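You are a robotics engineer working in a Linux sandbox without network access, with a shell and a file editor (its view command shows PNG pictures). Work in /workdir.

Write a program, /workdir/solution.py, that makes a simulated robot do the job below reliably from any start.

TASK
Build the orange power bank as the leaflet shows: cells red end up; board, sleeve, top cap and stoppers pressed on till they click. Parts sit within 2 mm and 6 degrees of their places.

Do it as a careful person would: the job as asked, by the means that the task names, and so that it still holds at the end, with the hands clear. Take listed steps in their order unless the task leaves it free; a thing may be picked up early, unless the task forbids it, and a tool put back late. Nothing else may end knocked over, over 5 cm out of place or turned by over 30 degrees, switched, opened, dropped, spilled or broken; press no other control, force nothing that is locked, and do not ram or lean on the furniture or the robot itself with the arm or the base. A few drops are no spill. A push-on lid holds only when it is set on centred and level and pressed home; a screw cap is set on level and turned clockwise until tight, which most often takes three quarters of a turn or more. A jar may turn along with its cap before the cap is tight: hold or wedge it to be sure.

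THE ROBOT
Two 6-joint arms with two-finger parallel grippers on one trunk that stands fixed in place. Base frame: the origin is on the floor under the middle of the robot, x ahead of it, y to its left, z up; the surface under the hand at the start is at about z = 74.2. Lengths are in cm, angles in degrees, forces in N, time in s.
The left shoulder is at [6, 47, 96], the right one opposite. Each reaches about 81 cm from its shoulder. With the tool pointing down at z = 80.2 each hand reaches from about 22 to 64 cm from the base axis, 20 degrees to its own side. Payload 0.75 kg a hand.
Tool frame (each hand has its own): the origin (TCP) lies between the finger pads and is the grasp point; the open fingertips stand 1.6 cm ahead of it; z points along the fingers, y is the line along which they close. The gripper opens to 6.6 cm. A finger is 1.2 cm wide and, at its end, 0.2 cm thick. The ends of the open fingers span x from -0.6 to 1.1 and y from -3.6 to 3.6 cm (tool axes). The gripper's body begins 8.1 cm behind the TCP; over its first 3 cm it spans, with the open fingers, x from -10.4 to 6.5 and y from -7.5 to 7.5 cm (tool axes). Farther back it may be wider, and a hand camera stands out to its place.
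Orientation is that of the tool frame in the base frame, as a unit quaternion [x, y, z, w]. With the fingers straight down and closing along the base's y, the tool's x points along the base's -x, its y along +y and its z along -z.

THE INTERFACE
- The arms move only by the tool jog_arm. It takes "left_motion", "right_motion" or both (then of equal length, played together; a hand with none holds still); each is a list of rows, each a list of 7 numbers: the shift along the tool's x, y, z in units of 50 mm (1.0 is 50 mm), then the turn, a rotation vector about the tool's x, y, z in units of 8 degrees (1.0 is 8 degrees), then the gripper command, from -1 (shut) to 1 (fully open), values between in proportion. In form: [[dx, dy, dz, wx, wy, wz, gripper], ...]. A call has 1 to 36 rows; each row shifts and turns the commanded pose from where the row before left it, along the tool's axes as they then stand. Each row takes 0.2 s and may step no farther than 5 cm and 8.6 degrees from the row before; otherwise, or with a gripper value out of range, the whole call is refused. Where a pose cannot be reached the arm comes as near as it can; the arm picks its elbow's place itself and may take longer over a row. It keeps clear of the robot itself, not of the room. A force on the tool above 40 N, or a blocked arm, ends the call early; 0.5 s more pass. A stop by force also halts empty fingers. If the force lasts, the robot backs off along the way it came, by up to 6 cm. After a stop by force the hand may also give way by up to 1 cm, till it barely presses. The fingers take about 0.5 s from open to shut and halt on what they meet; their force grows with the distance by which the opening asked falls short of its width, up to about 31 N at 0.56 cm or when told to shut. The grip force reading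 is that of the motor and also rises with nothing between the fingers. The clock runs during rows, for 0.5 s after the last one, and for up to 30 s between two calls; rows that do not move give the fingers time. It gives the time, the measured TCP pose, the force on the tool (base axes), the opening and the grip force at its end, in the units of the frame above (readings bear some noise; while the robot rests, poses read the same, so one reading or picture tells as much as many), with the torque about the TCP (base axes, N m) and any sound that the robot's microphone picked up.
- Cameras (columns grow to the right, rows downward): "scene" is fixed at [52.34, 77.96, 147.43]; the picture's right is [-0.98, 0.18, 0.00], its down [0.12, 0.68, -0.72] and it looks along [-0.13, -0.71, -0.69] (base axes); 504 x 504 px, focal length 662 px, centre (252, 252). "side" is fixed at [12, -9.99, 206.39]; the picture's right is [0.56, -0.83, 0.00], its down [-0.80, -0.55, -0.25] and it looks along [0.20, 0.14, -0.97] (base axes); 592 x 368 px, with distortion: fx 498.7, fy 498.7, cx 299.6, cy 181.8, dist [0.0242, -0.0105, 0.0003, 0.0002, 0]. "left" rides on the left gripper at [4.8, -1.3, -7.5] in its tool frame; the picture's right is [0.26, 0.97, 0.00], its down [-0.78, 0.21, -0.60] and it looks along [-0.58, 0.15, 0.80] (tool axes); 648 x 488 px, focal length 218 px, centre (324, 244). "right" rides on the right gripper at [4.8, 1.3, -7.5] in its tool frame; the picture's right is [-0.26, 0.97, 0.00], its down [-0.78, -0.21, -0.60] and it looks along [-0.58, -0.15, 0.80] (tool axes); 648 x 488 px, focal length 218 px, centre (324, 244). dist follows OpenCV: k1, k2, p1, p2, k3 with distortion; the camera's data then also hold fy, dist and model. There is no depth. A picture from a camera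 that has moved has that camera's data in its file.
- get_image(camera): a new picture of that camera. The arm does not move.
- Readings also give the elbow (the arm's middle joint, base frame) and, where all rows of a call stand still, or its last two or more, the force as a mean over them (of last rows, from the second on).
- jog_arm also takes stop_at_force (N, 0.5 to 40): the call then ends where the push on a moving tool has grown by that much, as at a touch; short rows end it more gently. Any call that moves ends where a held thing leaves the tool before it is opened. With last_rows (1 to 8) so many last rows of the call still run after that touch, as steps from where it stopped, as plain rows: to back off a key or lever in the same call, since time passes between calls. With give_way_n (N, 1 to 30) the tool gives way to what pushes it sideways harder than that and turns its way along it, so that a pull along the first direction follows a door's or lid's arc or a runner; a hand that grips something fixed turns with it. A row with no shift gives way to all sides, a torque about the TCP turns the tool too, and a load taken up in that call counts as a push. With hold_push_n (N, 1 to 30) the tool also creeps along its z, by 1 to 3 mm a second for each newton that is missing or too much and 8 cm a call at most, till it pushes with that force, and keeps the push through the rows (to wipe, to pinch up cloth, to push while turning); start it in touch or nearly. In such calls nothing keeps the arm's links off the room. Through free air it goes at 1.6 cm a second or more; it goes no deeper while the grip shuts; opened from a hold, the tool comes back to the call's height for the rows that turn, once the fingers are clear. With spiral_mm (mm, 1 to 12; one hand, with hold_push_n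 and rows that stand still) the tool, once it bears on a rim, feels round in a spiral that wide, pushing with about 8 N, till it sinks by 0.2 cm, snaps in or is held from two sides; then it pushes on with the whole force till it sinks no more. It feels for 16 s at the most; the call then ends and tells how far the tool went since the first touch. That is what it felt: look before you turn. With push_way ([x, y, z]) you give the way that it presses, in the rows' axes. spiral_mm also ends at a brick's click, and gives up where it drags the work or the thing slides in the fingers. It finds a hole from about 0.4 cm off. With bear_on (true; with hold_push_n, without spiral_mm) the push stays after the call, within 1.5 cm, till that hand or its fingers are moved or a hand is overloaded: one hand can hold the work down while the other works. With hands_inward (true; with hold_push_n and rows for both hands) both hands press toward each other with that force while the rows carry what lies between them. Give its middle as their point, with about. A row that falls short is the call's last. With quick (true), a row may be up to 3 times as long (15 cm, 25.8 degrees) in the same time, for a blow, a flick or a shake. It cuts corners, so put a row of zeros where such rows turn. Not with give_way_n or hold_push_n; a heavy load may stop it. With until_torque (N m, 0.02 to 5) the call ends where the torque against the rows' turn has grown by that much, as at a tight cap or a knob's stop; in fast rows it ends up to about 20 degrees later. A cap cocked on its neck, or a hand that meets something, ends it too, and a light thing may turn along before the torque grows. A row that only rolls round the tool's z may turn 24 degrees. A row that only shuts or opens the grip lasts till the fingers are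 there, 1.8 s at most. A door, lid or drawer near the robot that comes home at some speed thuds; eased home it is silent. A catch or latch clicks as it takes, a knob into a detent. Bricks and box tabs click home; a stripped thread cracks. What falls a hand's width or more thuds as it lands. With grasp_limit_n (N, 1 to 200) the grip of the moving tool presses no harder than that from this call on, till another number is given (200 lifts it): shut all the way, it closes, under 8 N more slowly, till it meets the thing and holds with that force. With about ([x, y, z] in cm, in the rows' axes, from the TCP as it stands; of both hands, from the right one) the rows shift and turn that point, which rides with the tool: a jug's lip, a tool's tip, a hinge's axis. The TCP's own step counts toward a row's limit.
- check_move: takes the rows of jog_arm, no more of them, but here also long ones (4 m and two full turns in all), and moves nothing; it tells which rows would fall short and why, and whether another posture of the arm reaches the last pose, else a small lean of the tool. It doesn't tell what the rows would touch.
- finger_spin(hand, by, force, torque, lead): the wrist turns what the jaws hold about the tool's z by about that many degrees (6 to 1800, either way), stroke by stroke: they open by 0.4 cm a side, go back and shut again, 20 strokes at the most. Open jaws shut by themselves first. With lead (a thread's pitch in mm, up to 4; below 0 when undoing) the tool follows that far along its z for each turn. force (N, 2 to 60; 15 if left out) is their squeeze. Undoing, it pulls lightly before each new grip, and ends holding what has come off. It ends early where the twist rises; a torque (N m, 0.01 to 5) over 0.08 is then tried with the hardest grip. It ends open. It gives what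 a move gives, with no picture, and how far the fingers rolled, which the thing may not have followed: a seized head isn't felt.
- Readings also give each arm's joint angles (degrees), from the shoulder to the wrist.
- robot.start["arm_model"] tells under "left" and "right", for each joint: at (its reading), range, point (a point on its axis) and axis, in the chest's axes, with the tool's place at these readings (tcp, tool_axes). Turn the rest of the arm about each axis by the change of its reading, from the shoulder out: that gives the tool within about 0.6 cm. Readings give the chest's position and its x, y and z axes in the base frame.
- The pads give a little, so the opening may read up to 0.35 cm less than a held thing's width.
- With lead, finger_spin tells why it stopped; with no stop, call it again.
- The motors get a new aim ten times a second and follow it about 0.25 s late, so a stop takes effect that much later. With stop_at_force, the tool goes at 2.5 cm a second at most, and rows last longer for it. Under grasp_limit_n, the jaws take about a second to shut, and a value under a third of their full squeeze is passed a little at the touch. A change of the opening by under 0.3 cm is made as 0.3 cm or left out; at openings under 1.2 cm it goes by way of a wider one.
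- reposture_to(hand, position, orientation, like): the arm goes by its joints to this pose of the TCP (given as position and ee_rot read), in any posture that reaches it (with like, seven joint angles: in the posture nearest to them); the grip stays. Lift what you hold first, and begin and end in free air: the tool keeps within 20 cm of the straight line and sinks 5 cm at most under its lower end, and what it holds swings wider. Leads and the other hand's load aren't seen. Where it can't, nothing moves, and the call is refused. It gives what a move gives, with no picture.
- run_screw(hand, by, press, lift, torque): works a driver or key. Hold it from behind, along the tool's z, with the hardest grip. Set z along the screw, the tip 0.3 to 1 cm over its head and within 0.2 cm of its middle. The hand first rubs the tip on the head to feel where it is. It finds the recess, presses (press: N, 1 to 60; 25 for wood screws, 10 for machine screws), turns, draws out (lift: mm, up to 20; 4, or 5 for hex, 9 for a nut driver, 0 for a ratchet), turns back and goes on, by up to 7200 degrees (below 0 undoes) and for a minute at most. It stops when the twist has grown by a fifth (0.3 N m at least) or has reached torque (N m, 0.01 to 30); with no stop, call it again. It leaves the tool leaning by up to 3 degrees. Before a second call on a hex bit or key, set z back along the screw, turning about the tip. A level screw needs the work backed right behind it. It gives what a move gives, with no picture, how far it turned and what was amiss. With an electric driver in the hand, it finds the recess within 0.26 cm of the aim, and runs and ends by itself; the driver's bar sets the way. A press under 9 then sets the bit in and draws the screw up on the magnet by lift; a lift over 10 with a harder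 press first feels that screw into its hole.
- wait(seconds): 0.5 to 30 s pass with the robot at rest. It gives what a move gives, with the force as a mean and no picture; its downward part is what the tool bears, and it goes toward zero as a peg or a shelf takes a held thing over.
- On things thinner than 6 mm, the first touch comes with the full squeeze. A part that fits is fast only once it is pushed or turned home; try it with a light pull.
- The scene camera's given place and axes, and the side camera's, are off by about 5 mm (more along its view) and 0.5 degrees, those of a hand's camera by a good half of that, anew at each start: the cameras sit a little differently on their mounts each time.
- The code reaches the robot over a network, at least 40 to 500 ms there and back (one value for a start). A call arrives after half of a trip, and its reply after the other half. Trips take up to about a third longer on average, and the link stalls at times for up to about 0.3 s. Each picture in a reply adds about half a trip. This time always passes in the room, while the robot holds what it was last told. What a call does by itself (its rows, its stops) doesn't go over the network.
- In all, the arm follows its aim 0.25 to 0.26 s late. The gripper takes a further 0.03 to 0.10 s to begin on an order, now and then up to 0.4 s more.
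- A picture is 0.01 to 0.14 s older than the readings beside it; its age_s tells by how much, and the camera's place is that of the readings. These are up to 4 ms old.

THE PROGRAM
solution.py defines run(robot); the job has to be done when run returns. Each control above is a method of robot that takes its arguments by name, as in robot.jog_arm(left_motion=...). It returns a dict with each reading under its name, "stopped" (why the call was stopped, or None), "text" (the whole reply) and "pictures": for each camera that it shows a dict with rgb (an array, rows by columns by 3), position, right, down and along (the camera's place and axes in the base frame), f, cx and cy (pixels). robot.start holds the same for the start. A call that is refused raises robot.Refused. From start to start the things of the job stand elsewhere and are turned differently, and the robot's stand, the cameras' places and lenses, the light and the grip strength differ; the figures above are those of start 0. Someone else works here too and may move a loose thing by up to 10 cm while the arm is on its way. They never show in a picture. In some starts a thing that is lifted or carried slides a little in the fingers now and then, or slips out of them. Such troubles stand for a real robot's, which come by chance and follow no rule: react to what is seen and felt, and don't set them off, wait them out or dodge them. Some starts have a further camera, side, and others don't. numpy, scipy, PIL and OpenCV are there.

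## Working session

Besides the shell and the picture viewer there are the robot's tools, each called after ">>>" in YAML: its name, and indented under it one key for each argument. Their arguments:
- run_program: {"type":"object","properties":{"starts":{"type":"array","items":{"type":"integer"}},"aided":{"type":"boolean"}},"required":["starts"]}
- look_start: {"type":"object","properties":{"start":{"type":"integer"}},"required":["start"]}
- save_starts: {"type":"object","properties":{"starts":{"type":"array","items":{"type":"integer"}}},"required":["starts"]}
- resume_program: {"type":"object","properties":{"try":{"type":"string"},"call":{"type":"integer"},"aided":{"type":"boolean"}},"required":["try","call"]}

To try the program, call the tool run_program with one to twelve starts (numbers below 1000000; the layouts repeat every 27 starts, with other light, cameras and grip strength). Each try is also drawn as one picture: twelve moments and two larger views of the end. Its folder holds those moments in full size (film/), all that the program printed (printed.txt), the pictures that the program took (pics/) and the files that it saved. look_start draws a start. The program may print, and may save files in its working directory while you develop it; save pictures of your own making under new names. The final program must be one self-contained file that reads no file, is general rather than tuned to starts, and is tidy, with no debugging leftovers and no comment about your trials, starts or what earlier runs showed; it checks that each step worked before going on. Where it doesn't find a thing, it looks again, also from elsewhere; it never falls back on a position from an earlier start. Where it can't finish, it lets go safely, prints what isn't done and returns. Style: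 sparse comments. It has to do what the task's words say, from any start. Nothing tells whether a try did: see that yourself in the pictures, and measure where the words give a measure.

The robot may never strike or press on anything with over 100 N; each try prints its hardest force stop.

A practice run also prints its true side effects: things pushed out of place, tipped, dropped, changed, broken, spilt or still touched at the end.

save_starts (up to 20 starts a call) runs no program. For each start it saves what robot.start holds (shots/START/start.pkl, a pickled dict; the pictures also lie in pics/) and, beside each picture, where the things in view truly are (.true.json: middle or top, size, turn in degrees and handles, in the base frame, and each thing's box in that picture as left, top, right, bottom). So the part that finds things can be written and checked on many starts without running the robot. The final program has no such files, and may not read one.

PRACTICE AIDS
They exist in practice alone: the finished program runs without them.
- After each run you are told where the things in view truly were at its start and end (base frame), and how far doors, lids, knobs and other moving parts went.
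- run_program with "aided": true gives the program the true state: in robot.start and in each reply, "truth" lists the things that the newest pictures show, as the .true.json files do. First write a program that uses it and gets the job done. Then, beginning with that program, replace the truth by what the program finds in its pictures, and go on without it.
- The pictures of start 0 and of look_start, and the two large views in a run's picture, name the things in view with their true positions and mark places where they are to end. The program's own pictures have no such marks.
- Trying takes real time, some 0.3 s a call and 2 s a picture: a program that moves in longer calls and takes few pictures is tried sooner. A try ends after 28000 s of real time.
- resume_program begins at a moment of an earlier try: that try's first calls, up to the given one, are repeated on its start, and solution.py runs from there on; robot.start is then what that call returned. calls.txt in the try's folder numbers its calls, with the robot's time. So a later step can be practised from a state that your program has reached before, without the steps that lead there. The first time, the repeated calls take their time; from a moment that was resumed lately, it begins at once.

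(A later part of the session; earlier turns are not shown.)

```bash
cd /workdir; ls; wc -l src/*; cat src/a_geom.py src/b_kin.py src/c_arm.py
```

```text
__pycache__
dev
mont.py
pics
runs
shots
solution.py
src
src_v1
start0
v
      0 src/__pycache__
    120 src/a_geom.py
    104 src/b_kin.py
    145 src/c_arm.py
    230 src/d_shapes.py
    216 src/e_vision.py
    161 src/f_calib.py
    233 src/g_plan.py
    176 src/h_hand.py
    295 src/i_table.py
    347 src/j_task.py
   2027 total
"""Builds the orange power bank with a soft, roughly calibrated two-arm robot.

Lengths are in cm, angles in radians unless a name says otherwise; poses are 4x4 matrices.
"""
import collections
import copy
import functools
import itertools

import cv2
import numpy as np
from scipy.ndimage import gaussian_filter1d
from scipy.optimize import least_squares
from scipy.spatial.distance import cdist
from scipy.spatial.transform import Rotation

DEG = np.pi / 180
MAT_Z = 74.2


class Failed(Exception):
    """A step did not work."""


# ---------------------------------------------------------------- geometry

def turn(axis, angle):
    """Pose(s) that turn about the x, y or z axis (0, 1, 2)."""
    angle = np.asarray(angle, float)
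    T = np.tile(np.eye(4), angle.shape + (1, 1))
    i, j = (axis + 1) % 3, (axis + 2) % 3
    T[..., i, i] = T[..., j, j] = np.cos(angle)
    T[..., j, i] = np.sin(angle)
    T[..., i, j] = -np.sin(angle)
    return T


def shift(x=0.0, y=0.0, z=0.0):
    v = np.stack(np.broadcast_arrays(x, y, z), -1)
    T = np.tile(np.eye(4), v.shape[:-1] + (1, 1))
    T[..., :3, 3] = v
    return T


def make_pose(position, rotation):
    T = shift(*np.moveaxis(np.asarray(position, float), -1, 0))
    T[..., :3, :3] = rotation
    return T


def twist(v):
    """Pose(s) from a shift and a rotation vector."""
    v = np.asarray(v, float)
    R = Rotation.from_rotvec(v[..., 3:].reshape(-1, 3)).as_matrix()
    return make_pose(v[..., :3], R.reshape(v.shape[:-1] + (3, 3)))


def untwist(T):
    w = Rotation.from_matrix(T[..., :3, :3].reshape(-1, 3, 3)).as_rotvec()
    return np.concatenate([T[..., :3, 3], w.reshape(T.shape[:-2] + (3,))], -1)


def inv(T):
    R = np.swapaxes(T[..., :3, :3], -1, -2)
    return make_pose(-(R @ T[..., :3, 3:])[..., 0], R)


def apply(T, points):
    return np.asarray(points, float) @ np.swapaxes(T[..., :3, :3], -1, -2) + T[..., None, :3, 3]


def pos(T):
    return T[..., :3, 3]


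def yaw_of(T):
    return np.arctan2(T[..., 1, 0], T[..., 0, 0])


def norm(v):
    return np.sqrt(np.einsum("...k,...k->...", v, v))


def unit(v):
    return v / np.maximum(norm(v), 1e-9)[..., None]


def placed(x, y, z, yaw=0.0):
    return shift(x, y, z) @ turn(2, yaw)


def raised(T, height):
    return shift(z=height) @ T


def gap(A, B):
    """Shift and rotation vector, in the base axes, that lead from pose A to pose B."""
    return untwist(make_pose(pos(B) - pos(A), B[..., :3, :3] @ np.swapaxes(A[..., :3, :3], -1, -2)))


def blend(A, B, t):
    d = np.multiply.outer(t, gap(A, B))
    return make_pose(pos(A) + d[..., :3], twist(d)[..., :3, :3] @ A[:3, :3])


def grid(*axes):
    return np.stack(np.meshgrid(*axes, indexing="ij"), -1).reshape(-1, len(axes))


def span(half, step):
    return np.arange(-round(half / step), round(half / step) + 1) * step


DOWN = turn(1, np.pi)
def note(*a): print(*a, flush=True)  #DBG
def trace(arm, reply):  #DBG
    odd = [l for l in reply["text"].splitlines() if not l.startswith(("left_", "right_", "t:", "chest"))]  #DBG
    odd = [l for l in odd if l.strip() not in ("done", "") and "force on the tool changed" not in l and "joints allow" not in l]  #DBG
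    if odd: note("   TEXT", " | ".join(odd)[:300])  #DBG
    arm.grip_force = reply[arm.side + "_gripper_force"]  #DBG
from a_geom import *  #DEV


# ---------------------------------------------------------------- kinematics

JOINTS = [0, 1, 3, 4, 5, 6]
STAND, LINKS = slice(18, 21), slice(21, 23)


class Kinematics:
    """One arm: its nominal model, and the errors between its readings and its true place."""

    def __init__(self, start, side):
        model = start["arm_model"][side]
        points = np.array(model["point"])[JOINTS]
        axes = np.array(model["axis"])[JOINTS]
        at = np.array(model["at"])[JOINTS] * DEG
        self.limits = np.array(model["range"])[JOINTS] * DEG
        self.sense = np.sign(axes[0, 2])
        self.shoulder = points[1] + np.round(start["chest position"], 1)
        upper = points[2] - points[1]
        self.crank = np.arctan2(np.cross(axes[1], [0, 0, 1]) @ upper, upper[2]) - at[1]
        self.links = norm(np.array([upper, points[4] - points[2]]))
        self.hand = norm(model["tcp"] - points[4])
        self.trim = np.eye(4)
        tool = Rotation.from_matrix(np.array(model["tool_axes"]).T).as_matrix()
        self.trim[:3, :3] = self.fk(at)[:3, :3].T @ tool
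        s = self.sense
        axes = [[-0.2560 * s, -0.7757, -0.5768], [0.9667, -0.2054 * s, -0.1527 * s], [0, -0.5968, 0.8024]]
        self.nominal_mount = make_pose([4.825, 1.285 * s, -7.428], Rotation.from_matrix(axes).as_matrix())
        self.set_errors(np.zeros(len(ERROR_SPREAD)))

    def frames(self, q, stretch=0):
        q, links = np.asarray(q, float), self.links + stretch
        base = shift(*self.shoulder) @ turn(2, self.sense * q[..., 0])
        upper = base @ turn(1, q[..., 1] + self.crank)
        elbow = upper @ shift(z=links[0]) @ turn(1, q[..., 2] - self.crank)
        fore = elbow @ shift(z=links[1]) @ turn(2, self.sense * q[..., 3])
        wrist = fore @ turn(1, q[..., 4])
        tool = wrist @ turn(2, self.sense * q[..., 5]) @ shift(z=self.hand) @ self.trim
        return base, upper, elbow, fore, wrist, tool

    def fk(self, q, stretch=0):
        return self.frames(q, stretch)[-1]

    def jacobian(self, q):
        frames = self.frames(q)
        axes = np.stack([F[..., :3, k] * (self.sense if k == 2 else 1)
                         for F, k in zip(frames, (2, 1, 1, 2, 1, 2))], -2)
        levers = np.stack([pos(frames[-1]) - pos(F) for F in frames], -2)
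        return np.swapaxes(np.concatenate([np.cross(axes, levers), axes], -1), -1, -2)

    def ik(self, T, stretch=0):
        """Joint angles with the elbow up; NaN where the pose is out of reach."""
        T = T @ inv(self.trim)
        upper, fore = self.links + stretch
        d = pos(T) - self.hand * T[..., :3, 2] - self.shoulder
        azimuth = np.arctan2(d[..., 1], d[..., 0])
        c = (norm(d) ** 2 - upper ** 2 - fore ** 2) / (2 * upper * fore)
        bend = np.where(np.abs(c) <= 1, np.arccos(np.clip(c, -1, 1)), np.nan)
        lean = (np.arctan2(norm(d[..., :2]), d[..., 2])
                - np.arctan2(fore * np.sin(bend), upper + fore * np.cos(bend)))
        M = np.swapaxes(turn(2, azimuth) @ turn(1, lean + bend), -1, -2) @ T
        return np.stack([self.sense * azimuth, lean - self.crank, bend + self.crank,
                         self.sense * np.arctan2(M[..., 1, 2], M[..., 0, 2]),
                         np.arccos(np.clip(M[..., 2, 2], -1, 1)),
                         self.sense * np.arctan2(M[..., 2, 1], -M[..., 2, 0])], -1)

    def gravity(self, q):
        """Rough torques (N m) of the arm's own weight on its joints."""
        _, upper, elbow, _, wrist, tool = self.frames(q)
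        J = self.jacobian(q)
        masses = ((2, 8.0, (pos(upper) + pos(elbow)) / 2), (3, 7.0, (pos(elbow) + pos(wrist)) / 2),
                  (6, 8.0, pos(tool @ shift(-1.2, 0, -12))))
        torque = np.zeros(np.shape(q))
        for joints, weight, centre in masses:
            lever = (centre - pos(tool))[..., None]
            rise = J[..., 2, :] + J[..., 3, :] * lever[..., 1, :] - J[..., 4, :] * lever[..., 0, :]
            torque[..., :joints] -= weight * rise[..., :joints] / 100
        return torque

    def set_errors(self, errors):
        self.errors = errors
        self.mount = shift(*errors[12:15]) @ self.nominal_mount @ twist(np.r_[0, 0, 0, errors[15:18]])
        self.stand = shift(*self.shoulder) @ twist(np.r_[errors[23:], errors[STAND], 0]) @ shift(*-self.shoulder)

    def slack(self, q):
        return self.errors[:6] + self.errors[6:12] * self.gravity(q)

    def true_pose(self, q):
        return self.stand @ self.fk(q + self.slack(q), self.errors[LINKS])

    def readings_for(self, T):
        q = self.ik(inv(self.stand) @ T, self.errors[LINKS])
        return q - self.slack(q - self.errors[:6])


ERROR_SPREAD = np.concatenate([
    np.array([0.7, 0.7, 0.7, 2.5, 2.5, 2.5]) * DEG,      # joint offsets
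    np.array([0.001, 0.04, 0.06, 0.2, 0.3, 0.001]) * DEG,  # joint give per N m
    [0.2, 0.2, 0.2], np.array([0.3, 0.3, 0.3]) * DEG,      # the camera on its mount
    [0.4, 0.7 * DEG, 0.7 * DEG],                           # height and tilt of the shoulder
    [0.15, 0.15],                                          # lengths of the links
    [0.4, 0.4]])                                           # place of the shoulder
from b_kin import *  #DEV


# ---------------------------------------------------------------- one arm and its gripper

ROW_UNITS = np.array([5, 5, 5, 8 * DEG, 8 * DEG, 8 * DEG])
WIDE = 6.6
FRICTION_BAND = np.array([0.14, 0.20, 0.42, 0.12, 0.20, 0.12]) * DEG
STIFFNESS = np.array([280, 280, 230, 110, 110, 60])  # N m per radian


class Arm(Kinematics):
    """Moves one hand to true poses, making up for the friction in its joints."""

    def __init__(self, robot, side):
        super().__init__(robot.start, side)
        self.robot, self.side = robot, side
        self.grip = WIDE
        self.clicks = 0
        self.note(robot.start)
        self.aim = self.fk(self.q)
        self.way = np.zeros(6)
        self.bias = np.zeros((2, 6))

    def note(self, reply):
        side = self.side
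        q = np.array(reply[side + "_joint angles"])[JOINTS] * DEG
        read = make_pose(reply[side + "_position"], Rotation.from_quat(reply[side + "_ee_rot"]).as_matrix())
        trust = 1 / np.array([0.02] * 3 + [0.05 * DEG] * 3 + [0.035 * DEG] * 6)
        A = np.vstack([self.jacobian(q), np.eye(6)]) * trust[:, None]
        self.q = q + np.linalg.lstsq(A, np.r_[gap(self.fk(q), read), np.zeros(6)] * trust, rcond=None)[0]
        self.opening = reply[side + "_opening"]
        self.force = np.array(reply[side + "_force"])
        self.stopped = reply["stopped"]
        self.clicks += any(line.startswith("heard") and ("snap" in line or "click" in line)
                           for line in reply["text"].splitlines())
        trace(self, reply)  #DBG

    @property
    def pose(self):
        return self.true_pose(self.q)

    def lag(self, q, way):
        """How far the order has to lead each joint when it moves that way."""
        lag = FRICTION_BAND * way + self.bias[1] * (1 + way) / 2 + self.bias[0] * (1 - way) / 2
        lag[1] += (way[1] - 1) * abs(self.gravity(q)[1]) * 0.09 * DEG
        return lag

    def send(self, orders, rest=0, **options):
        """Plays joint orders as rows. Tells whether all of them ran."""
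        if not np.isfinite(orders).all():
            raise Failed("the way is out of reach")
        rows = []
        for goal in self.fk(orders):
            size = np.abs(gap(self.aim, goal))
            count = int(max(norm(size[:3]) / 4.8, norm(size[3:]) / (8.4 * DEG))) + 1
            for T in blend(self.aim, goal, np.arange(1, count + 1) / count):
                rows.append(np.round(untwist(inv(self.aim) @ T) / ROW_UNITS, 3))
                self.aim = self.aim @ twist(rows[-1] * ROW_UNITS)
        rows = [[*map(float, row), 2 * self.grip / WIDE - 1] for row in rows + [np.zeros(6)] * rest]
        for first in range(0, len(rows), 36):
            self.note(self.robot.jog_arm(**{self.side + "_motion": rows[first:first + 36]}, **options))
            if self.stopped:
                self.aim = self.fk(self.q)
                self.way *= 0
                return False
        return True

    def follow(self, path, learn=0.3, **options):
        """Leads the joints along a path of readings; those that are to stay keep their orders."""
        if not np.isfinite(path).all():
            raise Failed("the way is out of reach")
        moving = np.abs(np.array(path) - self.q).max(0) > 0.02 * DEG
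        orders, kept, last = [], self.ik(self.aim), self.q
        for q in path:
            self.way = np.clip(self.way + moving * (q - last) / (0.03 * DEG), -1, 1)
            orders.append(np.where(moving, q + self.lag(q, self.way), kept))
            last = q
        if not self.send(np.array(orders), **options):
            return False
        miss = learn * moving * np.clip(last - self.q, -0.4 * DEG, 0.4 * DEG) * [1, 1, 1, 0.5, 0.5, 0.5]
        self.bias += miss * np.where([self.way < 0, self.way > 0], 1, 0.3)
        return True

    def straight(self, A, B, step):
        """Readings along the straight way from one pose to another, with a gentle start."""
        d = gap(A, B)
        count = int(max(norm(d[:3]) / step, norm(d[3:]) / (step * 3 * DEG))) + 1
        t = np.arange(1, count + 1) / count
        return self.readings_for(blend(A, B, np.r_[min(0.2 / count, 0.05), t] if count > 1 else t))

    def sweep(self, start, end, step):
        """Readings from one posture to another, with a gentle start and end."""
        poses = self.fk(np.linspace(start, end, 9))
        d = gap(poses[:-1], poses[1:])
        count = int(max(norm(d[:, :3]).sum() / step, norm(d[:, 3:]).sum() / (7 * DEG))) + 1
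        t = np.cumsum(np.r_[0.4, np.ones(count), 0.4])
        return start + np.outer(t / t[-1], end - start)

    def line(self, goal, step=1.0, **options):
        return self.follow(self.straight(self.pose, goal, step), rest=1, **options)

    def place_of(self, point):
        return apply(self.pose, point)[0]

    def levered(self, q, point, place):
        """Readings that bring a point of the tool to a place with the wrist left as it is."""
        q = q.copy()
        for _ in range(2):
            T, J = self.true_pose(q), self.jacobian(q)
            here = apply(T, point)[0]
            q[:3] += np.linalg.solve(J[:3, :3] + np.cross(J[3:, :3].T, here - pos(T)).T, place - here)
        return q

    def nudge(self, point, place, learn=0.5):
        """A small step by the big joints alone, as the wrist's joints stick and jump."""
        q = self.levered(self.q, point, place)
        if abs(q[0] - self.q[0]) < 0.06 * DEG:
            q[0] = self.q[0]
        if not self.follow([q], learn, rest=1):
            raise Failed("the hand met something")
        return self.place_of(point) - place

    def poised(self, goal, point, offset):
        """The pose from which a nudge, against the offset, leads to the goal."""
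        return self.true_pose(self.levered(self.readings_for(goal), point, apply(goal, point)[0] + offset))

    def press(self, point, enough, most=31.0):
        """Pushes straight down at a point of the tool, harder step by step, till there is enough of it."""
        order, idle = self.ik(self.aim), self.force[2]
        J = self.jacobian(self.q)
        lever = J[2] + np.cross(J[3:].T, self.place_of(point) - pos(self.pose))[:, 2]
        start, push = self.q, 0.0
        while not enough() and self.force[2] - min(idle, 0) < most - 1.5 and push < 2 * most:
            push += np.clip(most - self.force[2], 2, 6)
            if not self.send(np.array([order - push * lever / 100 / STIFFNESS]), rest=1):
                return enough()
            note("   push %.0f" % push, self.force, gap(self.true_pose(start), self.pose)[:3], self.clicks)  #DBG
        self.way *= 0
        self.send(np.array([self.q + self.lag(self.q, self.way)]))
        return enough()

        self.grip = float(np.clip(opening, 0, WIDE))
        self.send(np.zeros((0, 6)), rest=2)wc: src/__pycache__: Is a directory
```

```bash
cd /workdir; cat src/d_shapes.py src/g_plan.py
```

```text
from c_arm import *  #DEV


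# ---------------------------------------------------------------- shapes of the parts

# What tells the two sides of an edge apart: weights of red, green and blue.
NONE, ANY, LIGHT, DARK, GREEN, RED, ORANGE, BLUE, PALE = range(9)
CUES = np.array([[0, 0, 0], [0, 0, 0], [.6, .6, .6], [-.6, -.6, -.6], [-.7, .7, 0], [.7, -.7, 0],
                 [.7, 0, -.7], [-.7, 0, .7], [1, 0, 0]], np.float32)
UP = np.array([0.0, 0.0, 1.0])


class Solid:
    """A block with rounded upright edges."""

    def __init__(self, pose, half, radius=0.0):
        self.pose, self.half, self.radius = pose, np.array(half, float), radius

    def moved(self, T):
        return Solid(T @ self.pose, self.half, self.radius)

    def distance(self, points):
        p = np.abs((points - pos(self.pose)) @ self.pose[:3, :3]) - self.half
        flat = p[..., :2] + self.radius
        side = norm(np.maximum(flat, 0)) + np.minimum(flat.max(-1), 0) - self.radius
        height = p[..., 2]
        return np.hypot(np.maximum(side, 0), np.maximum(height, 0)) + np.minimum(np.maximum(side, height), 0)

    def planes(self):
        a = np.arange(16) * np.pi / 8 if self.radius else np.arange(4) * np.pi / 2
        n = np.c_[np.cos(a), np.sin(a)]
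        reach = np.abs(n) @ (self.half[:2] - self.radius) + self.radius
        lids = [[0, 0, 1, -self.half[2]], [0, 0, -1, -self.half[2]]]
        return np.vstack([np.c_[n, 0 * a, -reach], lids]) @ inv(self.pose)

    def corners(self):
        a = (np.arange(12) + 0.5) * np.pi / 6
        out = np.c_[np.cos(a), np.sin(a), 0 * a]
        ring = np.sign(out) * (self.half - self.radius) + self.radius * out
        return apply(self.pose, np.vstack([ring - self.half[2] * UP, ring + self.half[2] * UP]))

    def surface(self, step):
        """Points along its edges and round its sides."""
        ring = outline(*2 * self.half[:2], self.radius, min(step, self.half[:2].min() + 0.2))[0]
        corners = grid(*np.outer(self.half[:2] - 0.3 * self.radius, [-1, 1]), [0])
        levels = np.linspace(-self.half[2], self.half[2], int(self.half[2] / step) + 2)
        return apply(self.pose, (np.vstack([ring, corners]) + levels[:, None, None] * UP).reshape(-1, 3))


def prism(length, width, bottom, top, radius=0.0, at=(0, 0)):
    return Solid(shift(*at, (bottom + top) / 2), [length / 2, width / 2, (top - bottom) / 2], radius)


def outline(length, width, radius, step):
    """Points all round a rounded rectangle, anticlockwise, and the outward directions there."""
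    points, angles = [], []
    half = np.array([length, width]) / 2 - radius
    corners = half * [[1, 1], [-1, 1], [-1, -1], [1, -1]]
    for k in range(4):
        count = int(round(norm(corners[k] - corners[k - 1]) / step))
        for t in (np.arange(count) + 0.5) / max(count, 1):
            points.append(corners[k - 1] + t * (corners[k] - corners[k - 1]))
            angles.append(k)
        count = int(round(radius * np.pi / 2 / step))
        points += [corners[k]] * count
        angles += list(k + (np.arange(count) + 0.5) / max(count, 1))
    a = np.array(angles) * np.pi / 2
    out = np.c_[np.cos(a), np.sin(a), 0 * a]
    return np.c_[points, 0 * a] + radius * out, out


class Shape:
    """A part in its own frame, whose origin is the middle of its foot.

    Each edge sample has a place, a run, the normals of the faces to its left and right, and a
    cue for when one of those faces is seen and for when both are.
    """

    def __init__(self, name, size, colour, step=0.35):
        self.name, self.size, self.colour, self.step = name, np.array(size, float), colour, step
        self.middle = np.array([0, 0, size[2] / 2])
        self.samples = np.zeros((0, 4, 3))
        self.cues = np.zeros((0, 3), int)
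        self.solids = []

    def surface(self):
        return np.vstack([solid.surface(1.2) for solid in self.solids])

    def edge(self, places, along, left, right, outer, crease):
        new = np.stack(np.broadcast_arrays(places, along, left, right), -2).reshape(-1, 4, 3)
        self.samples = np.concatenate([self.samples, new])
        self.cues = np.concatenate([self.cues, np.tile([NONE, outer, crease], (len(new), 1))])

    def ring(self, length, width, radius, z, face, outer=NONE, crease=NONE, at=(0, 0)):
        points, out = outline(length, width, radius, min(self.step, (length + width) / 6))
        along = np.cross(UP, out) * norm(points - np.roll(points, 1, 0)).mean()
        way, left, right = {"top": (1, UP, out), "foot": (1, out, -UP), "mark": (1, UP, UP),
                            "under": (-1, -UP, -UP), "band": (1, out, out),
                            "inner top": (1, -out, UP), "inner foot": (1, -UP, -out)}[face]
        self.edge(points + [*at, z], way * along, left, right, outer, crease)

    def block(self, length, width, radius, bottom, top, cue, crease=NONE, at=(0, 0), foot=True, solid=True):
        self.ring(length, width, radius, top, "top", cue, crease, at)
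        if foot:
            self.ring(length, width, radius, bottom, "foot", cue, NONE, at)
        if top - bottom > 0.6 and cue != NONE:
            a = (np.arange(24) + 0.5) * np.pi / 12
            before, out, after = (np.c_[np.cos(b), np.sin(b), 0 * b] for b in (a - np.pi / 24, a, a + np.pi / 24))
            side = np.sign(out) * [length / 2 - radius, width / 2 - radius, 0] + radius * out + [*at, 0]
            count = int((top - bottom) / self.step)
            z = bottom + (np.arange(count) + 0.5) / count * (top - bottom)
            self.edge(side + z[:, None, None] * UP, UP * (top - bottom) / count, before, after, cue, NONE)
        if solid:
            self.solids.append(prism(length, width, bottom, top, radius, at))


HOLES = [(x, y) for y in (1.1, -1.1) for x in (-2.2, 0, 2.2)]
PORTS = [(-2.0, 0), (2.0, 0)]

CARRIER = Shape("carrier", (7.4, 5.2, 2.4), "dark")
CARRIER.block(7.4, 5.2, 0.5, 0, 0.4, DARK)
CARRIER.block(6.9, 4.7, 0.3, 0.4, 2.4, DARK, foot=False)
for hole in HOLES:
    CARRIER.ring(1.84, 1.84, 0.92, 2.4, "mark", crease=DARK, at=hole)

CELL = Shape("cell", (1.8, 1.8, 6.5), "green", 0.25)
CELL.block(1.8, 1.8, 0.9, 0.28, 6.43, GREEN, solid=False)
CELL.solids.append(prism(1.8, 1.8, 0, 6.5, 0.9))
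CELL.ring(1.48, 1.48, 0.74, 6.5, "mark", crease=PALE)
CELL.ring(1.82, 1.82, 0.91, 5.8, "band", crease=RED)
CELL.ring(1.82, 1.82, 0.91, 6.3, "band", crease=GREEN)

FRAME = Shape("frame", (6.9, 4.7, 1.2), None)
FRAME.ring(6.9, 4.7, 0.3, 0.82, "top", ANY, LIGHT)
FRAME.ring(6.9, 4.7, 0.3, 0, "foot", DARK)
FRAME.solids.append(prism(6.9, 4.7, 0, 0.8, 0.3))
for end in (-1, 1):
    FRAME.ring(5.6, 0.6, 0, 0.82, "mark", crease=DARK, at=(0, 1.9 * end))
    FRAME.block(0.4, 2.4, 0, 0.8, 1.05, ANY, ANY, (2.45 * end, 0), foot=False)
    FRAME.block(0.2, 1.7, 0, 0.8, 1.2, ANY, ANY, (3.0 * end, 0), foot=False)

BOARD = Shape("board", (5.6, 3.0, 1.6), "blue", 0.25)
BOARD.block(5.6, 3.0, 0.15, 0, 0.16, BLUE)
BOARD.block(1.2, 1.2, 0, 0.16, 0.6, NONE, foot=False)
for port in PORTS:
    BOARD.ring(0.7, 1.45, 0, 1.6, "mark", crease=LIGHT, at=port)
    BOARD.ring(0.42, 1.16, 0, 1.6, "mark", crease=DARK, at=port)
    BOARD.solids.append(prism(0.7, 1.45, 0.16, 1.6, at=port))

SLEEVE = Shape("sleeve", (7.4, 5.2, 8.7), "orange", 0.45)
SLEEVE.block(7.4, 5.2, 0.5, 0, 8.7, ORANGE, solid=False)
SLEEVE.ring(7.04, 4.84, 0.32, 8.7, "inner top", ANY)
SLEEVE.ring(7.04, 4.84, 0.32, 0, "inner foot", ANY)
for end in (-1, 1):
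    SLEEVE.solids += [prism(0.18, 4.8, 0, 8.7, at=(3.61 * end, 0)), prism(7.0, 0.18, 0, 8.7, at=(0, 2.51 * end))]

CAP = Shape("cap", (7.4, 5.2, 1.0), "dark")
CAP.block(7.4, 5.2, 0.5, 0.45, 1.0, DARK)
CAP.solids.append(prism(6.9, 4.7, 0, 0.5, 0.3))
CAP.ring(1.0, 1.0, 0.5, 1.05, "mark", crease=LIGHT)
for port in PORTS:
    CAP.ring(0.55, 1.28, 0, 1.0, "mark", crease=DARK, at=port)

STOPPER = Shape("stopper", (1.0, 1.8, 1.2), None, 0.15)
STOPPER.block(0.92, 1.74, 0.1, 0.54, 1.2, ANY, LIGHT, solid=False)
STOPPER.solids.append(prism(1.0, 1.8, 0.5, 1.2, 0.1))
STOPPER.block(0.45, 1.2, 0, 0, 0.5, ANY)


class Part:
    def __init__(self, shape, pose):
        self.shape, self.pose = shape, pose
        self.seat = None
        self.clicked = self.checked = False

    @property
    def middle(self):
        return self.pose @ shift(*self.shape.middle)

    @property
    def solids(self):
        return [solid.moved(self.pose) for solid in self.shape.solids]


def solids_of(parts, *but):
    return [solid for part in parts if part not in but for solid in part.solids]


def resting(shape, pose, floor):
    """The nearest pose in which the part lies flat on a floor."""
    R = pose[:3, :3]
    face = np.abs(R[2]).argmax()
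    up = R[:, face] * np.sign(R[2, face])
    if shape is CELL and face < 2:
        up = unit(UP - R[:, 2] * R[2, 2])
    axis = np.cross(up, UP)
    R = Rotation.from_rotvec(unit(axis) * np.arcsin(min(norm(axis), 1))).as_matrix() @ R
    return make_pose([*apply(pose, shape.middle)[0, :2], floor + shape.size[face] / 2], R) @ shift(*-shape.middle)


def lying(shape, lie, place, yaw, floor=MAT_Z):
    height = np.abs(lie[2, :3]) @ shape.size
    return placed(*place, floor + height / 2, yaw) @ lie @ shift(*-shape.middle)


def nudged(pose, centre, move):
    return shift(*centre + move[:3]) @ twist(np.r_[0, 0, 0, move[3:]]) @ shift(*-centre) @ pose


def variants(shape, pose, yaws, tilts=(0,)):
    """The pose turned about the part's middle, and tipped either way, by these degrees."""
    centre = apply(pose, shape.middle)[0]
    tips = [a * axis for a in tilts for axis in (pose[:3, 0], pose[:3, 1])[:1 + (a != 0)]]
    return [nudged(nudged(pose, centre, np.r_[0, 0, 0, tip * DEG]), centre, np.r_[0, 0, 0, 0, 0, yaw * DEG])
            for yaw in yaws for tip in tips]


def merged(parts):
    """Parts that are built in as one shape, in the carrier's frame."""
    whole = Shape("stack", (7.4, 5.2, 7.0), None)
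    for part in parts:
        samples = part.shape.samples @ part.seat[:3, :3].T
        samples[:, 0] += pos(part.seat)
        whole.samples = np.concatenate([whole.samples, samples])
        whole.cues = np.concatenate([whole.cues, part.shape.cues])
        whole.solids += [solid.moved(part.seat) for solid in part.shape.solids]
    return whole
from f_calib import *  #DEV


# ---------------------------------------------------------------- room for the hand

TIP = np.array([0.5, 0.0, 1.6])
BACK_OFF = 4.0


def finger_surface():
    z = np.array([1.6, 1.1, 0.5, -0.2, -1, -2, -3, -4, -5, -6, -7])
    low = np.interp(-z, [-1.6, -0.8, 0.6, 5.9], [-0.1, -0.6, -0.6, -2.0])
    high = np.interp(-z, [-1.6, 4.0, 4.6], [1.05, 2.15, 2.75])
    inner = np.interp(-z, [0.6, 5.9], [0, 0.5])
    outer = np.interp(-z, [-1.6, 4.4], [0.25, 2.35])
    return np.vstack([np.c_[low + (high - low) * t, y, z] for t in (0, 0.33, 0.67, 1) for y in (inner, outer)])


FINGER_SURFACE = finger_surface()
BODY_SURFACE = np.vstack([grid(np.linspace(-10.4, 6.5, 11), np.linspace(-7.5, 7.5, 9), [-8.1]),
                          prism(16.9, 15, -13, -10.5, at=(-1.95, 0)).surface(2.5),
                          prism(10, 10, -24, -16).surface(3.0), grid([4, 7.5], [-3, 0, 3], [-6.8])])


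def hand_clouds(opening):
    """Points on the fingers and on the hand's body, each with the extra room that they need."""
    finger = FINGER_SURFACE + [0, opening / 2, 0]
    return [(np.vstack([finger, finger * [1, -1, 1]]), 0.0), (BODY_SURFACE, 0.6)]


def clearance(poses, clouds, solids, floor=None, enough=2.0):
    """For each pose, the least distance of the clouds from the solids, counted up to what is enough."""
    room = np.full(len(poses), enough)
    for cloud, extra in clouds:
        points = apply(poses, cloud)
        middle = (cloud.min(0) + cloud.max(0)) / 2
        centres, radius = apply(poses, middle)[:, 0], norm(cloud - middle).max()
        lowest = points[..., 2].min(1)
        if floor is not None:
            room = np.minimum(room, lowest - floor - 2 * extra)
        for solid in solids:
            top = pos(solid.pose)[2] + np.abs(solid.pose[2, :3]) @ solid.half
            near = (np.maximum(solid.distance(centres) - radius, lowest - top) - extra < room) & (room > 0)
            if near.any():
                room[near] = np.minimum(room[near], solid.distance(points[near]).min(1) - extra)
    return room


def strain(arm, poses):
    """How awkward the poses are for the arm; infinite where it cannot take them."""
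    q = np.nan_to_num(arm.readings_for(poses) / DEG, nan=999)
    inside = np.minimum(q - arm.limits[:, 0] / DEG, arm.limits[:, 1] / DEG - q).min(-1)
    able = (inside > 5) & (q[..., 2] > 22) & (q[..., 2] < 160) & (q[..., 4] > 15) & (np.abs(q[..., 3]) < 100)
    lean = np.arccos(np.clip(-poses[..., 2, 2], -1, 1)) / DEG
    cost = ((lean / 25) ** 2 + np.maximum(42 - q[..., 2], 0) / 8 + np.maximum(40 - q[..., 4], 0) / 8
            + np.maximum(25 - inside, 0) / 15 + (q[..., 5] / 220) ** 2)
    return np.where(able, cost, np.inf)


def viewpoints(arm, place, distance, count, clouds, solids):
    """Poses that look at a place from different sides, from about that distance."""
    yaw, roll, lean, far = grid(np.arange(0, 360, 30) * DEG, span(0.5, 0.25), span(0.5, 0.25), (0, 4, 9, 16)).T
    poses = placed(*place, yaw) @ turn(0, roll) @ turn(1, lean) @ DOWN @ shift(z=-distance - far)
    costs = strain(arm, poses) / 2 + far
    poses, costs = poses[np.isfinite(costs)], costs[np.isfinite(costs)]
    eyes = pos(poses @ arm.mount)
    costs[clearance(poses, clouds, solids, MAT_Z) < 1.5] = np.inf
    costs += [6 * hidden(place[None], eye, [solid for solid in solids if 0.5 < solid.distance(place) < 8])[0]
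              for eye in eyes]
    chosen = []
    while len(chosen) < count and np.isfinite(costs).any():
        chosen.append(costs.argmin())
        costs += 10 * np.exp(-(norm(unit(eyes - place) - unit(eyes[chosen[-1]] - place)) / 0.5) ** 2)
    return poses[sorted(chosen, key=lambda k: arm.readings_for(poses[k])[5])]


def lifted(arm, T, height):
    """The pose raised, and drawn toward the shoulder where the arm's reach asks for it."""
    inward = unit((arm.shoulder - pos(T)) * [1, 1, 0])
    options = shift(*(np.outer([0, 0.25, 0.5], inward) + UP).T * height) @ T
    able = np.isfinite(strain(arm, options)) | (height == 0)
    return options[able.argmax()] if able.any() else None


def route(arm, goal, clouds, solids, floor, step, margin):
    """The lowest clear way to a pose, if there is one: up, across and down."""
    lifts = (0, 2, 4, 7, 10, 14, 19)
    ends = [[(h, lifted(arm, T, h)) for h in lifts] for T in (arm.pose, goal)]
    for (up, A), (down, B) in sorted(itertools.product(*ends), key=lambda p: p[0][0] + p[1][0]):
        if A is None or B is None:
            continue
        start, end = arm.readings_for(A), arm.readings_for(B)
        if not np.isfinite([start, end]).all():
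            continue
        close = arm.true_pose(arm.sweep(start, end, 1.2))
        if clearance(close, clouds, solids, floor).min() < margin:
            continue
        path = [arm.straight(arm.pose, A, 2.0), [start]] * (up > 0) + [arm.sweep(start, end, step)]
        path += [[end], arm.straight(B, goal, 2.0)] * (down > 0)
        path = np.vstack(path)
        if np.isfinite(path).all():
            return path
    return None


# ---------------------------------------------------------------- ways to hold the parts

# A pose of the tool in the part's frame. Only with a firm grasp is a part built in.
GRASP = np.dtype([("pose", float, (4, 4)), ("width", float), ("opening", float), ("cost", float),
                  ("firm", bool), ("skew", float)])
Plan = collections.namedtuple("Plan", "cost grasp goal")
LEANS, ALL_ROUND = np.arange(-54, 55, 6), np.arange(-174, 181, 6)


def pinches(frames, leans, width, depths, gape=1.6, cost=0.0, firm=True):
    """Grasps that close along the y of a frame, from either side, the fingertips that deep beyond its origin."""
    frames = np.reshape(frames, (-1, 4, 4))
    index, flip, lean, depth = grid(range(len(frames)), (0, np.pi), np.array(leans) * DEG, depths).T
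    grasps = np.zeros(len(index), GRASP).view(np.recarray)
    grasps.pose = frames[index.astype(int)] @ turn(1, lean) @ turn(2, flip) @ DOWN @ shift(-0.45, 0, depth - TIP[2])
    grasps.width, grasps.opening, grasps.firm = width, min(width + gape, WIDE), firm
    grasps.cost = cost + 20 * (depths[0] - depth)
    return grasps


def cell_grasps():
    """At the top, the better the less the camera looks along the cell, and at the middle."""
    yaws = np.arange(0, 180, 15) * DEG
    top = pinches(placed(0, 0, 5.9, yaws), ALL_ROUND, 1.8, [0.5], 2.0)
    eyes = unit(apply(top.pose, [4.8, 0, -7.4])[:, 0] - 6.5 * UP)
    top.cost = np.maximum(26 - np.arccos(eyes[:, 2]) / DEG, 0) / 1.5
    top.firm = top.pose[:, 2, 2] < -0.75
    return [top, pinches(placed(0, 0, 3.25, yaws), ALL_ROUND, 1.8, [0.5], 2.0, 1.0, False)]


def sleeve_grasps():
    """Across it, and on a narrow wall with one finger reaching in at either end."""
    x, y = grid((-3.61, 3.61), (-1.6, -1.1, -0.4, 0.4, 1.1, 1.6)).T
    leans = np.array([-58, -52, -45, -38, 38, 45, 52, 58])
    return [pinches(shift(z=7.7), span(24, 6), 5.2, [1.0]),
            pinches(shift([-2.7, 2.7], 0, 7.7), ALL_ROUND, 5.2, [1.0], cost=1.0, firm=False),
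            pinches(placed(x, y, 7.9, np.pi / 2), leans, 0.18, [0.7], 2.2, 2.0, False),
            pinches(placed(x, y, 0.8, np.pi / 2), leans + 180, 0.18, [0.7], 2.2, 2.0, False)]


@functools.cache
def grasps_for(shape):
    across = turn(2, np.pi / 2)
    return np.concatenate({
        CARRIER: lambda: [pinches(shift([-1.5, 0, 1.5], 0, 1.5), LEANS, 4.7, [0.7], 2.0)],
        CELL: cell_grasps,
        FRAME: lambda: [pinches(shift(z=0.55), LEANS, 4.7, [0.3, 0.1], 2.0),
                        pinches(shift([-2, 2], 0, 0.55), LEANS, 4.7, [0.3, 0.1], 2.0, 1.0, False)],
        BOARD: lambda: [pinches(shift(z=1.1) @ across, LEANS, 4.7, [0.45]),
                        pinches(shift([-2, 2], 0, 1.1), LEANS, 1.45, [0.45], cost=1.0, firm=False)],
        SLEEVE: sleeve_grasps,
        CAP: lambda: [pinches(shift(z=0.8), LEANS, 5.2, [0.24, 0.1, -0.1]),
                      pinches(shift([-2, 0, 2], 0, 0.7), LEANS, 5.2, [0.3], cost=0.5, firm=False)],
        STOPPER: lambda: [pinches(shift(z=0.9), ALL_ROUND, 1.8, [0.3, 0.15, 0, -0.12]),
                          pinches(shift(z=0.9) @ across, ALL_ROUND, 1.0, [0.3, 0.15, 0]),
                          pinches(shift(z=0.6) @ turn(0, np.pi / 2), ALL_ROUND, 1.2, [0.3, 0.15], cost=1.0, firm=False)],
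    }[shape]()).view(np.recarray)


def grasps_from_above(part, firm):
    """The grasps that suit the way the part lies. If they need not be firm, also some turned a little askew."""
    grasps = grasps_for(part.shape)
    up = part.pose[2, :3]
    axes = up @ grasps.pose[:, :3, :3]
    grasps = grasps[(axes[:, 2] < -0.45) & (np.abs(axes[:, 1]) < 0.55) & (grasps.firm >= firm)]
    if firm or part.shape is CELL and up[2] > 0.7:
        return grasps
    skews = np.array([0, -10, 10, -20, 20, -30, 30])
    skews, grasps = np.tile(skews, len(grasps)), np.repeat(grasps, len(skews))
    tips = shift(*apply(grasps.pose, TIP)[:, 0].T)
    grasps.pose = tips @ twist(np.outer(skews * DEG, np.r_[0, 0, 0, up])) @ inv(tips) @ grasps.pose
    grasps.opening = np.minimum(grasps.opening + np.abs(skews) / 25, WIDE)
    grasps.cost += np.abs(skews) / 4 + 3 * (skews != 0)
    grasps.skew = skews * DEG
    return grasps


def crowding(room):
    return np.where(room > 0.04, 0.8 / (np.abs(room) + 0.1), np.inf)


def foot(part):
    return min(solid.corners[:, 2].min() for solid in part.solids)


def plan_move(arm, part, goals, solids, firm, release=(0.0,), goal_costs=0.0):
    """The best grasp for taking the part to one of the goals. It may be let go at these heights above it."""
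    grasps = grasps_from_above(part, firm)
    picks = part.pose @ grasps.pose
    costs = (strain(arm, picks) + strain(arm, picks @ shift(z=-BACK_OFF)) + strain(arm, raised(picks, 2.5))) / 3
    costs += grasps.cost
    best = Plan(np.inf, None, None)
    for i in np.argsort(costs):
        grasp, cost = grasps[i], costs[i]
        if cost + np.min(goal_costs) + 1 >= best.cost:
            break
        way, clouds = picks[i] @ shift(z=[0, -1, -2.5, -BACK_OFF]), hand_clouds(grasp.opening)
        if clearance(way, clouds, part.solids, foot(part) - 0.25).min() < 0.2:
            continue
        cost += crowding(clearance(way, clouds, solids).min())
        if cost >= best.cost:
            continue
        places = goals @ grasp.pose
        totals = cost + goal_costs + (strain(arm, places) + strain(arm, raised(places, 3))) / 2
        if grasp.skew:
            totals[norm(goals[:, 2, :3] - part.pose[2, :3]) > 0.5] = np.inf
        clouds = hand_clouds(grasp.width + 0.6) + hand_clouds(grasp.width - 0.2)[:1]
        for k in np.argsort(totals)[:12]:
            if totals[k] + 0.3 >= best.cost:
                break
            if firm or clearance(places[k][None], clouds, [], MAT_Z - 0.25)[0] > 0.2:
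                rooms = clearance(shift(z=release) @ places[k], clouds, solids)
                total = totals[k] + np.min(crowding(rooms) + np.array(release))
                if total < best.cost:
                    best = Plan(total, grasp, k)
    return best


def prospects(arm, shape, poses, solids):
    """How hard it will be for the arm to take a part on from each of these poses, which all lie alike."""
    grasps = grasps_for(shape)
    picks = poses[0] @ grasps.pose
    steep = np.minimum(-grasps.pose[:, 2, 2], -picks[:, 2, 2]) - 3 * np.abs(picks[:, 2, 1])
    grasps = grasps[steep > steep.max() - 0.004]
    costs = strain(arm, poses[:, None] @ grasps.pose) + grasps.cost / 20
    picks = poses @ grasps.pose[costs.argmin(1)]
    room = np.minimum(*(clearance(picks @ shift(z=-back), hand_clouds(WIDE), solids) for back in (0, BACK_OFF)))
    return np.minimum(costs.min(1) + crowding(room - 0.5), 25) + 70 * (1 - steep.max())
```

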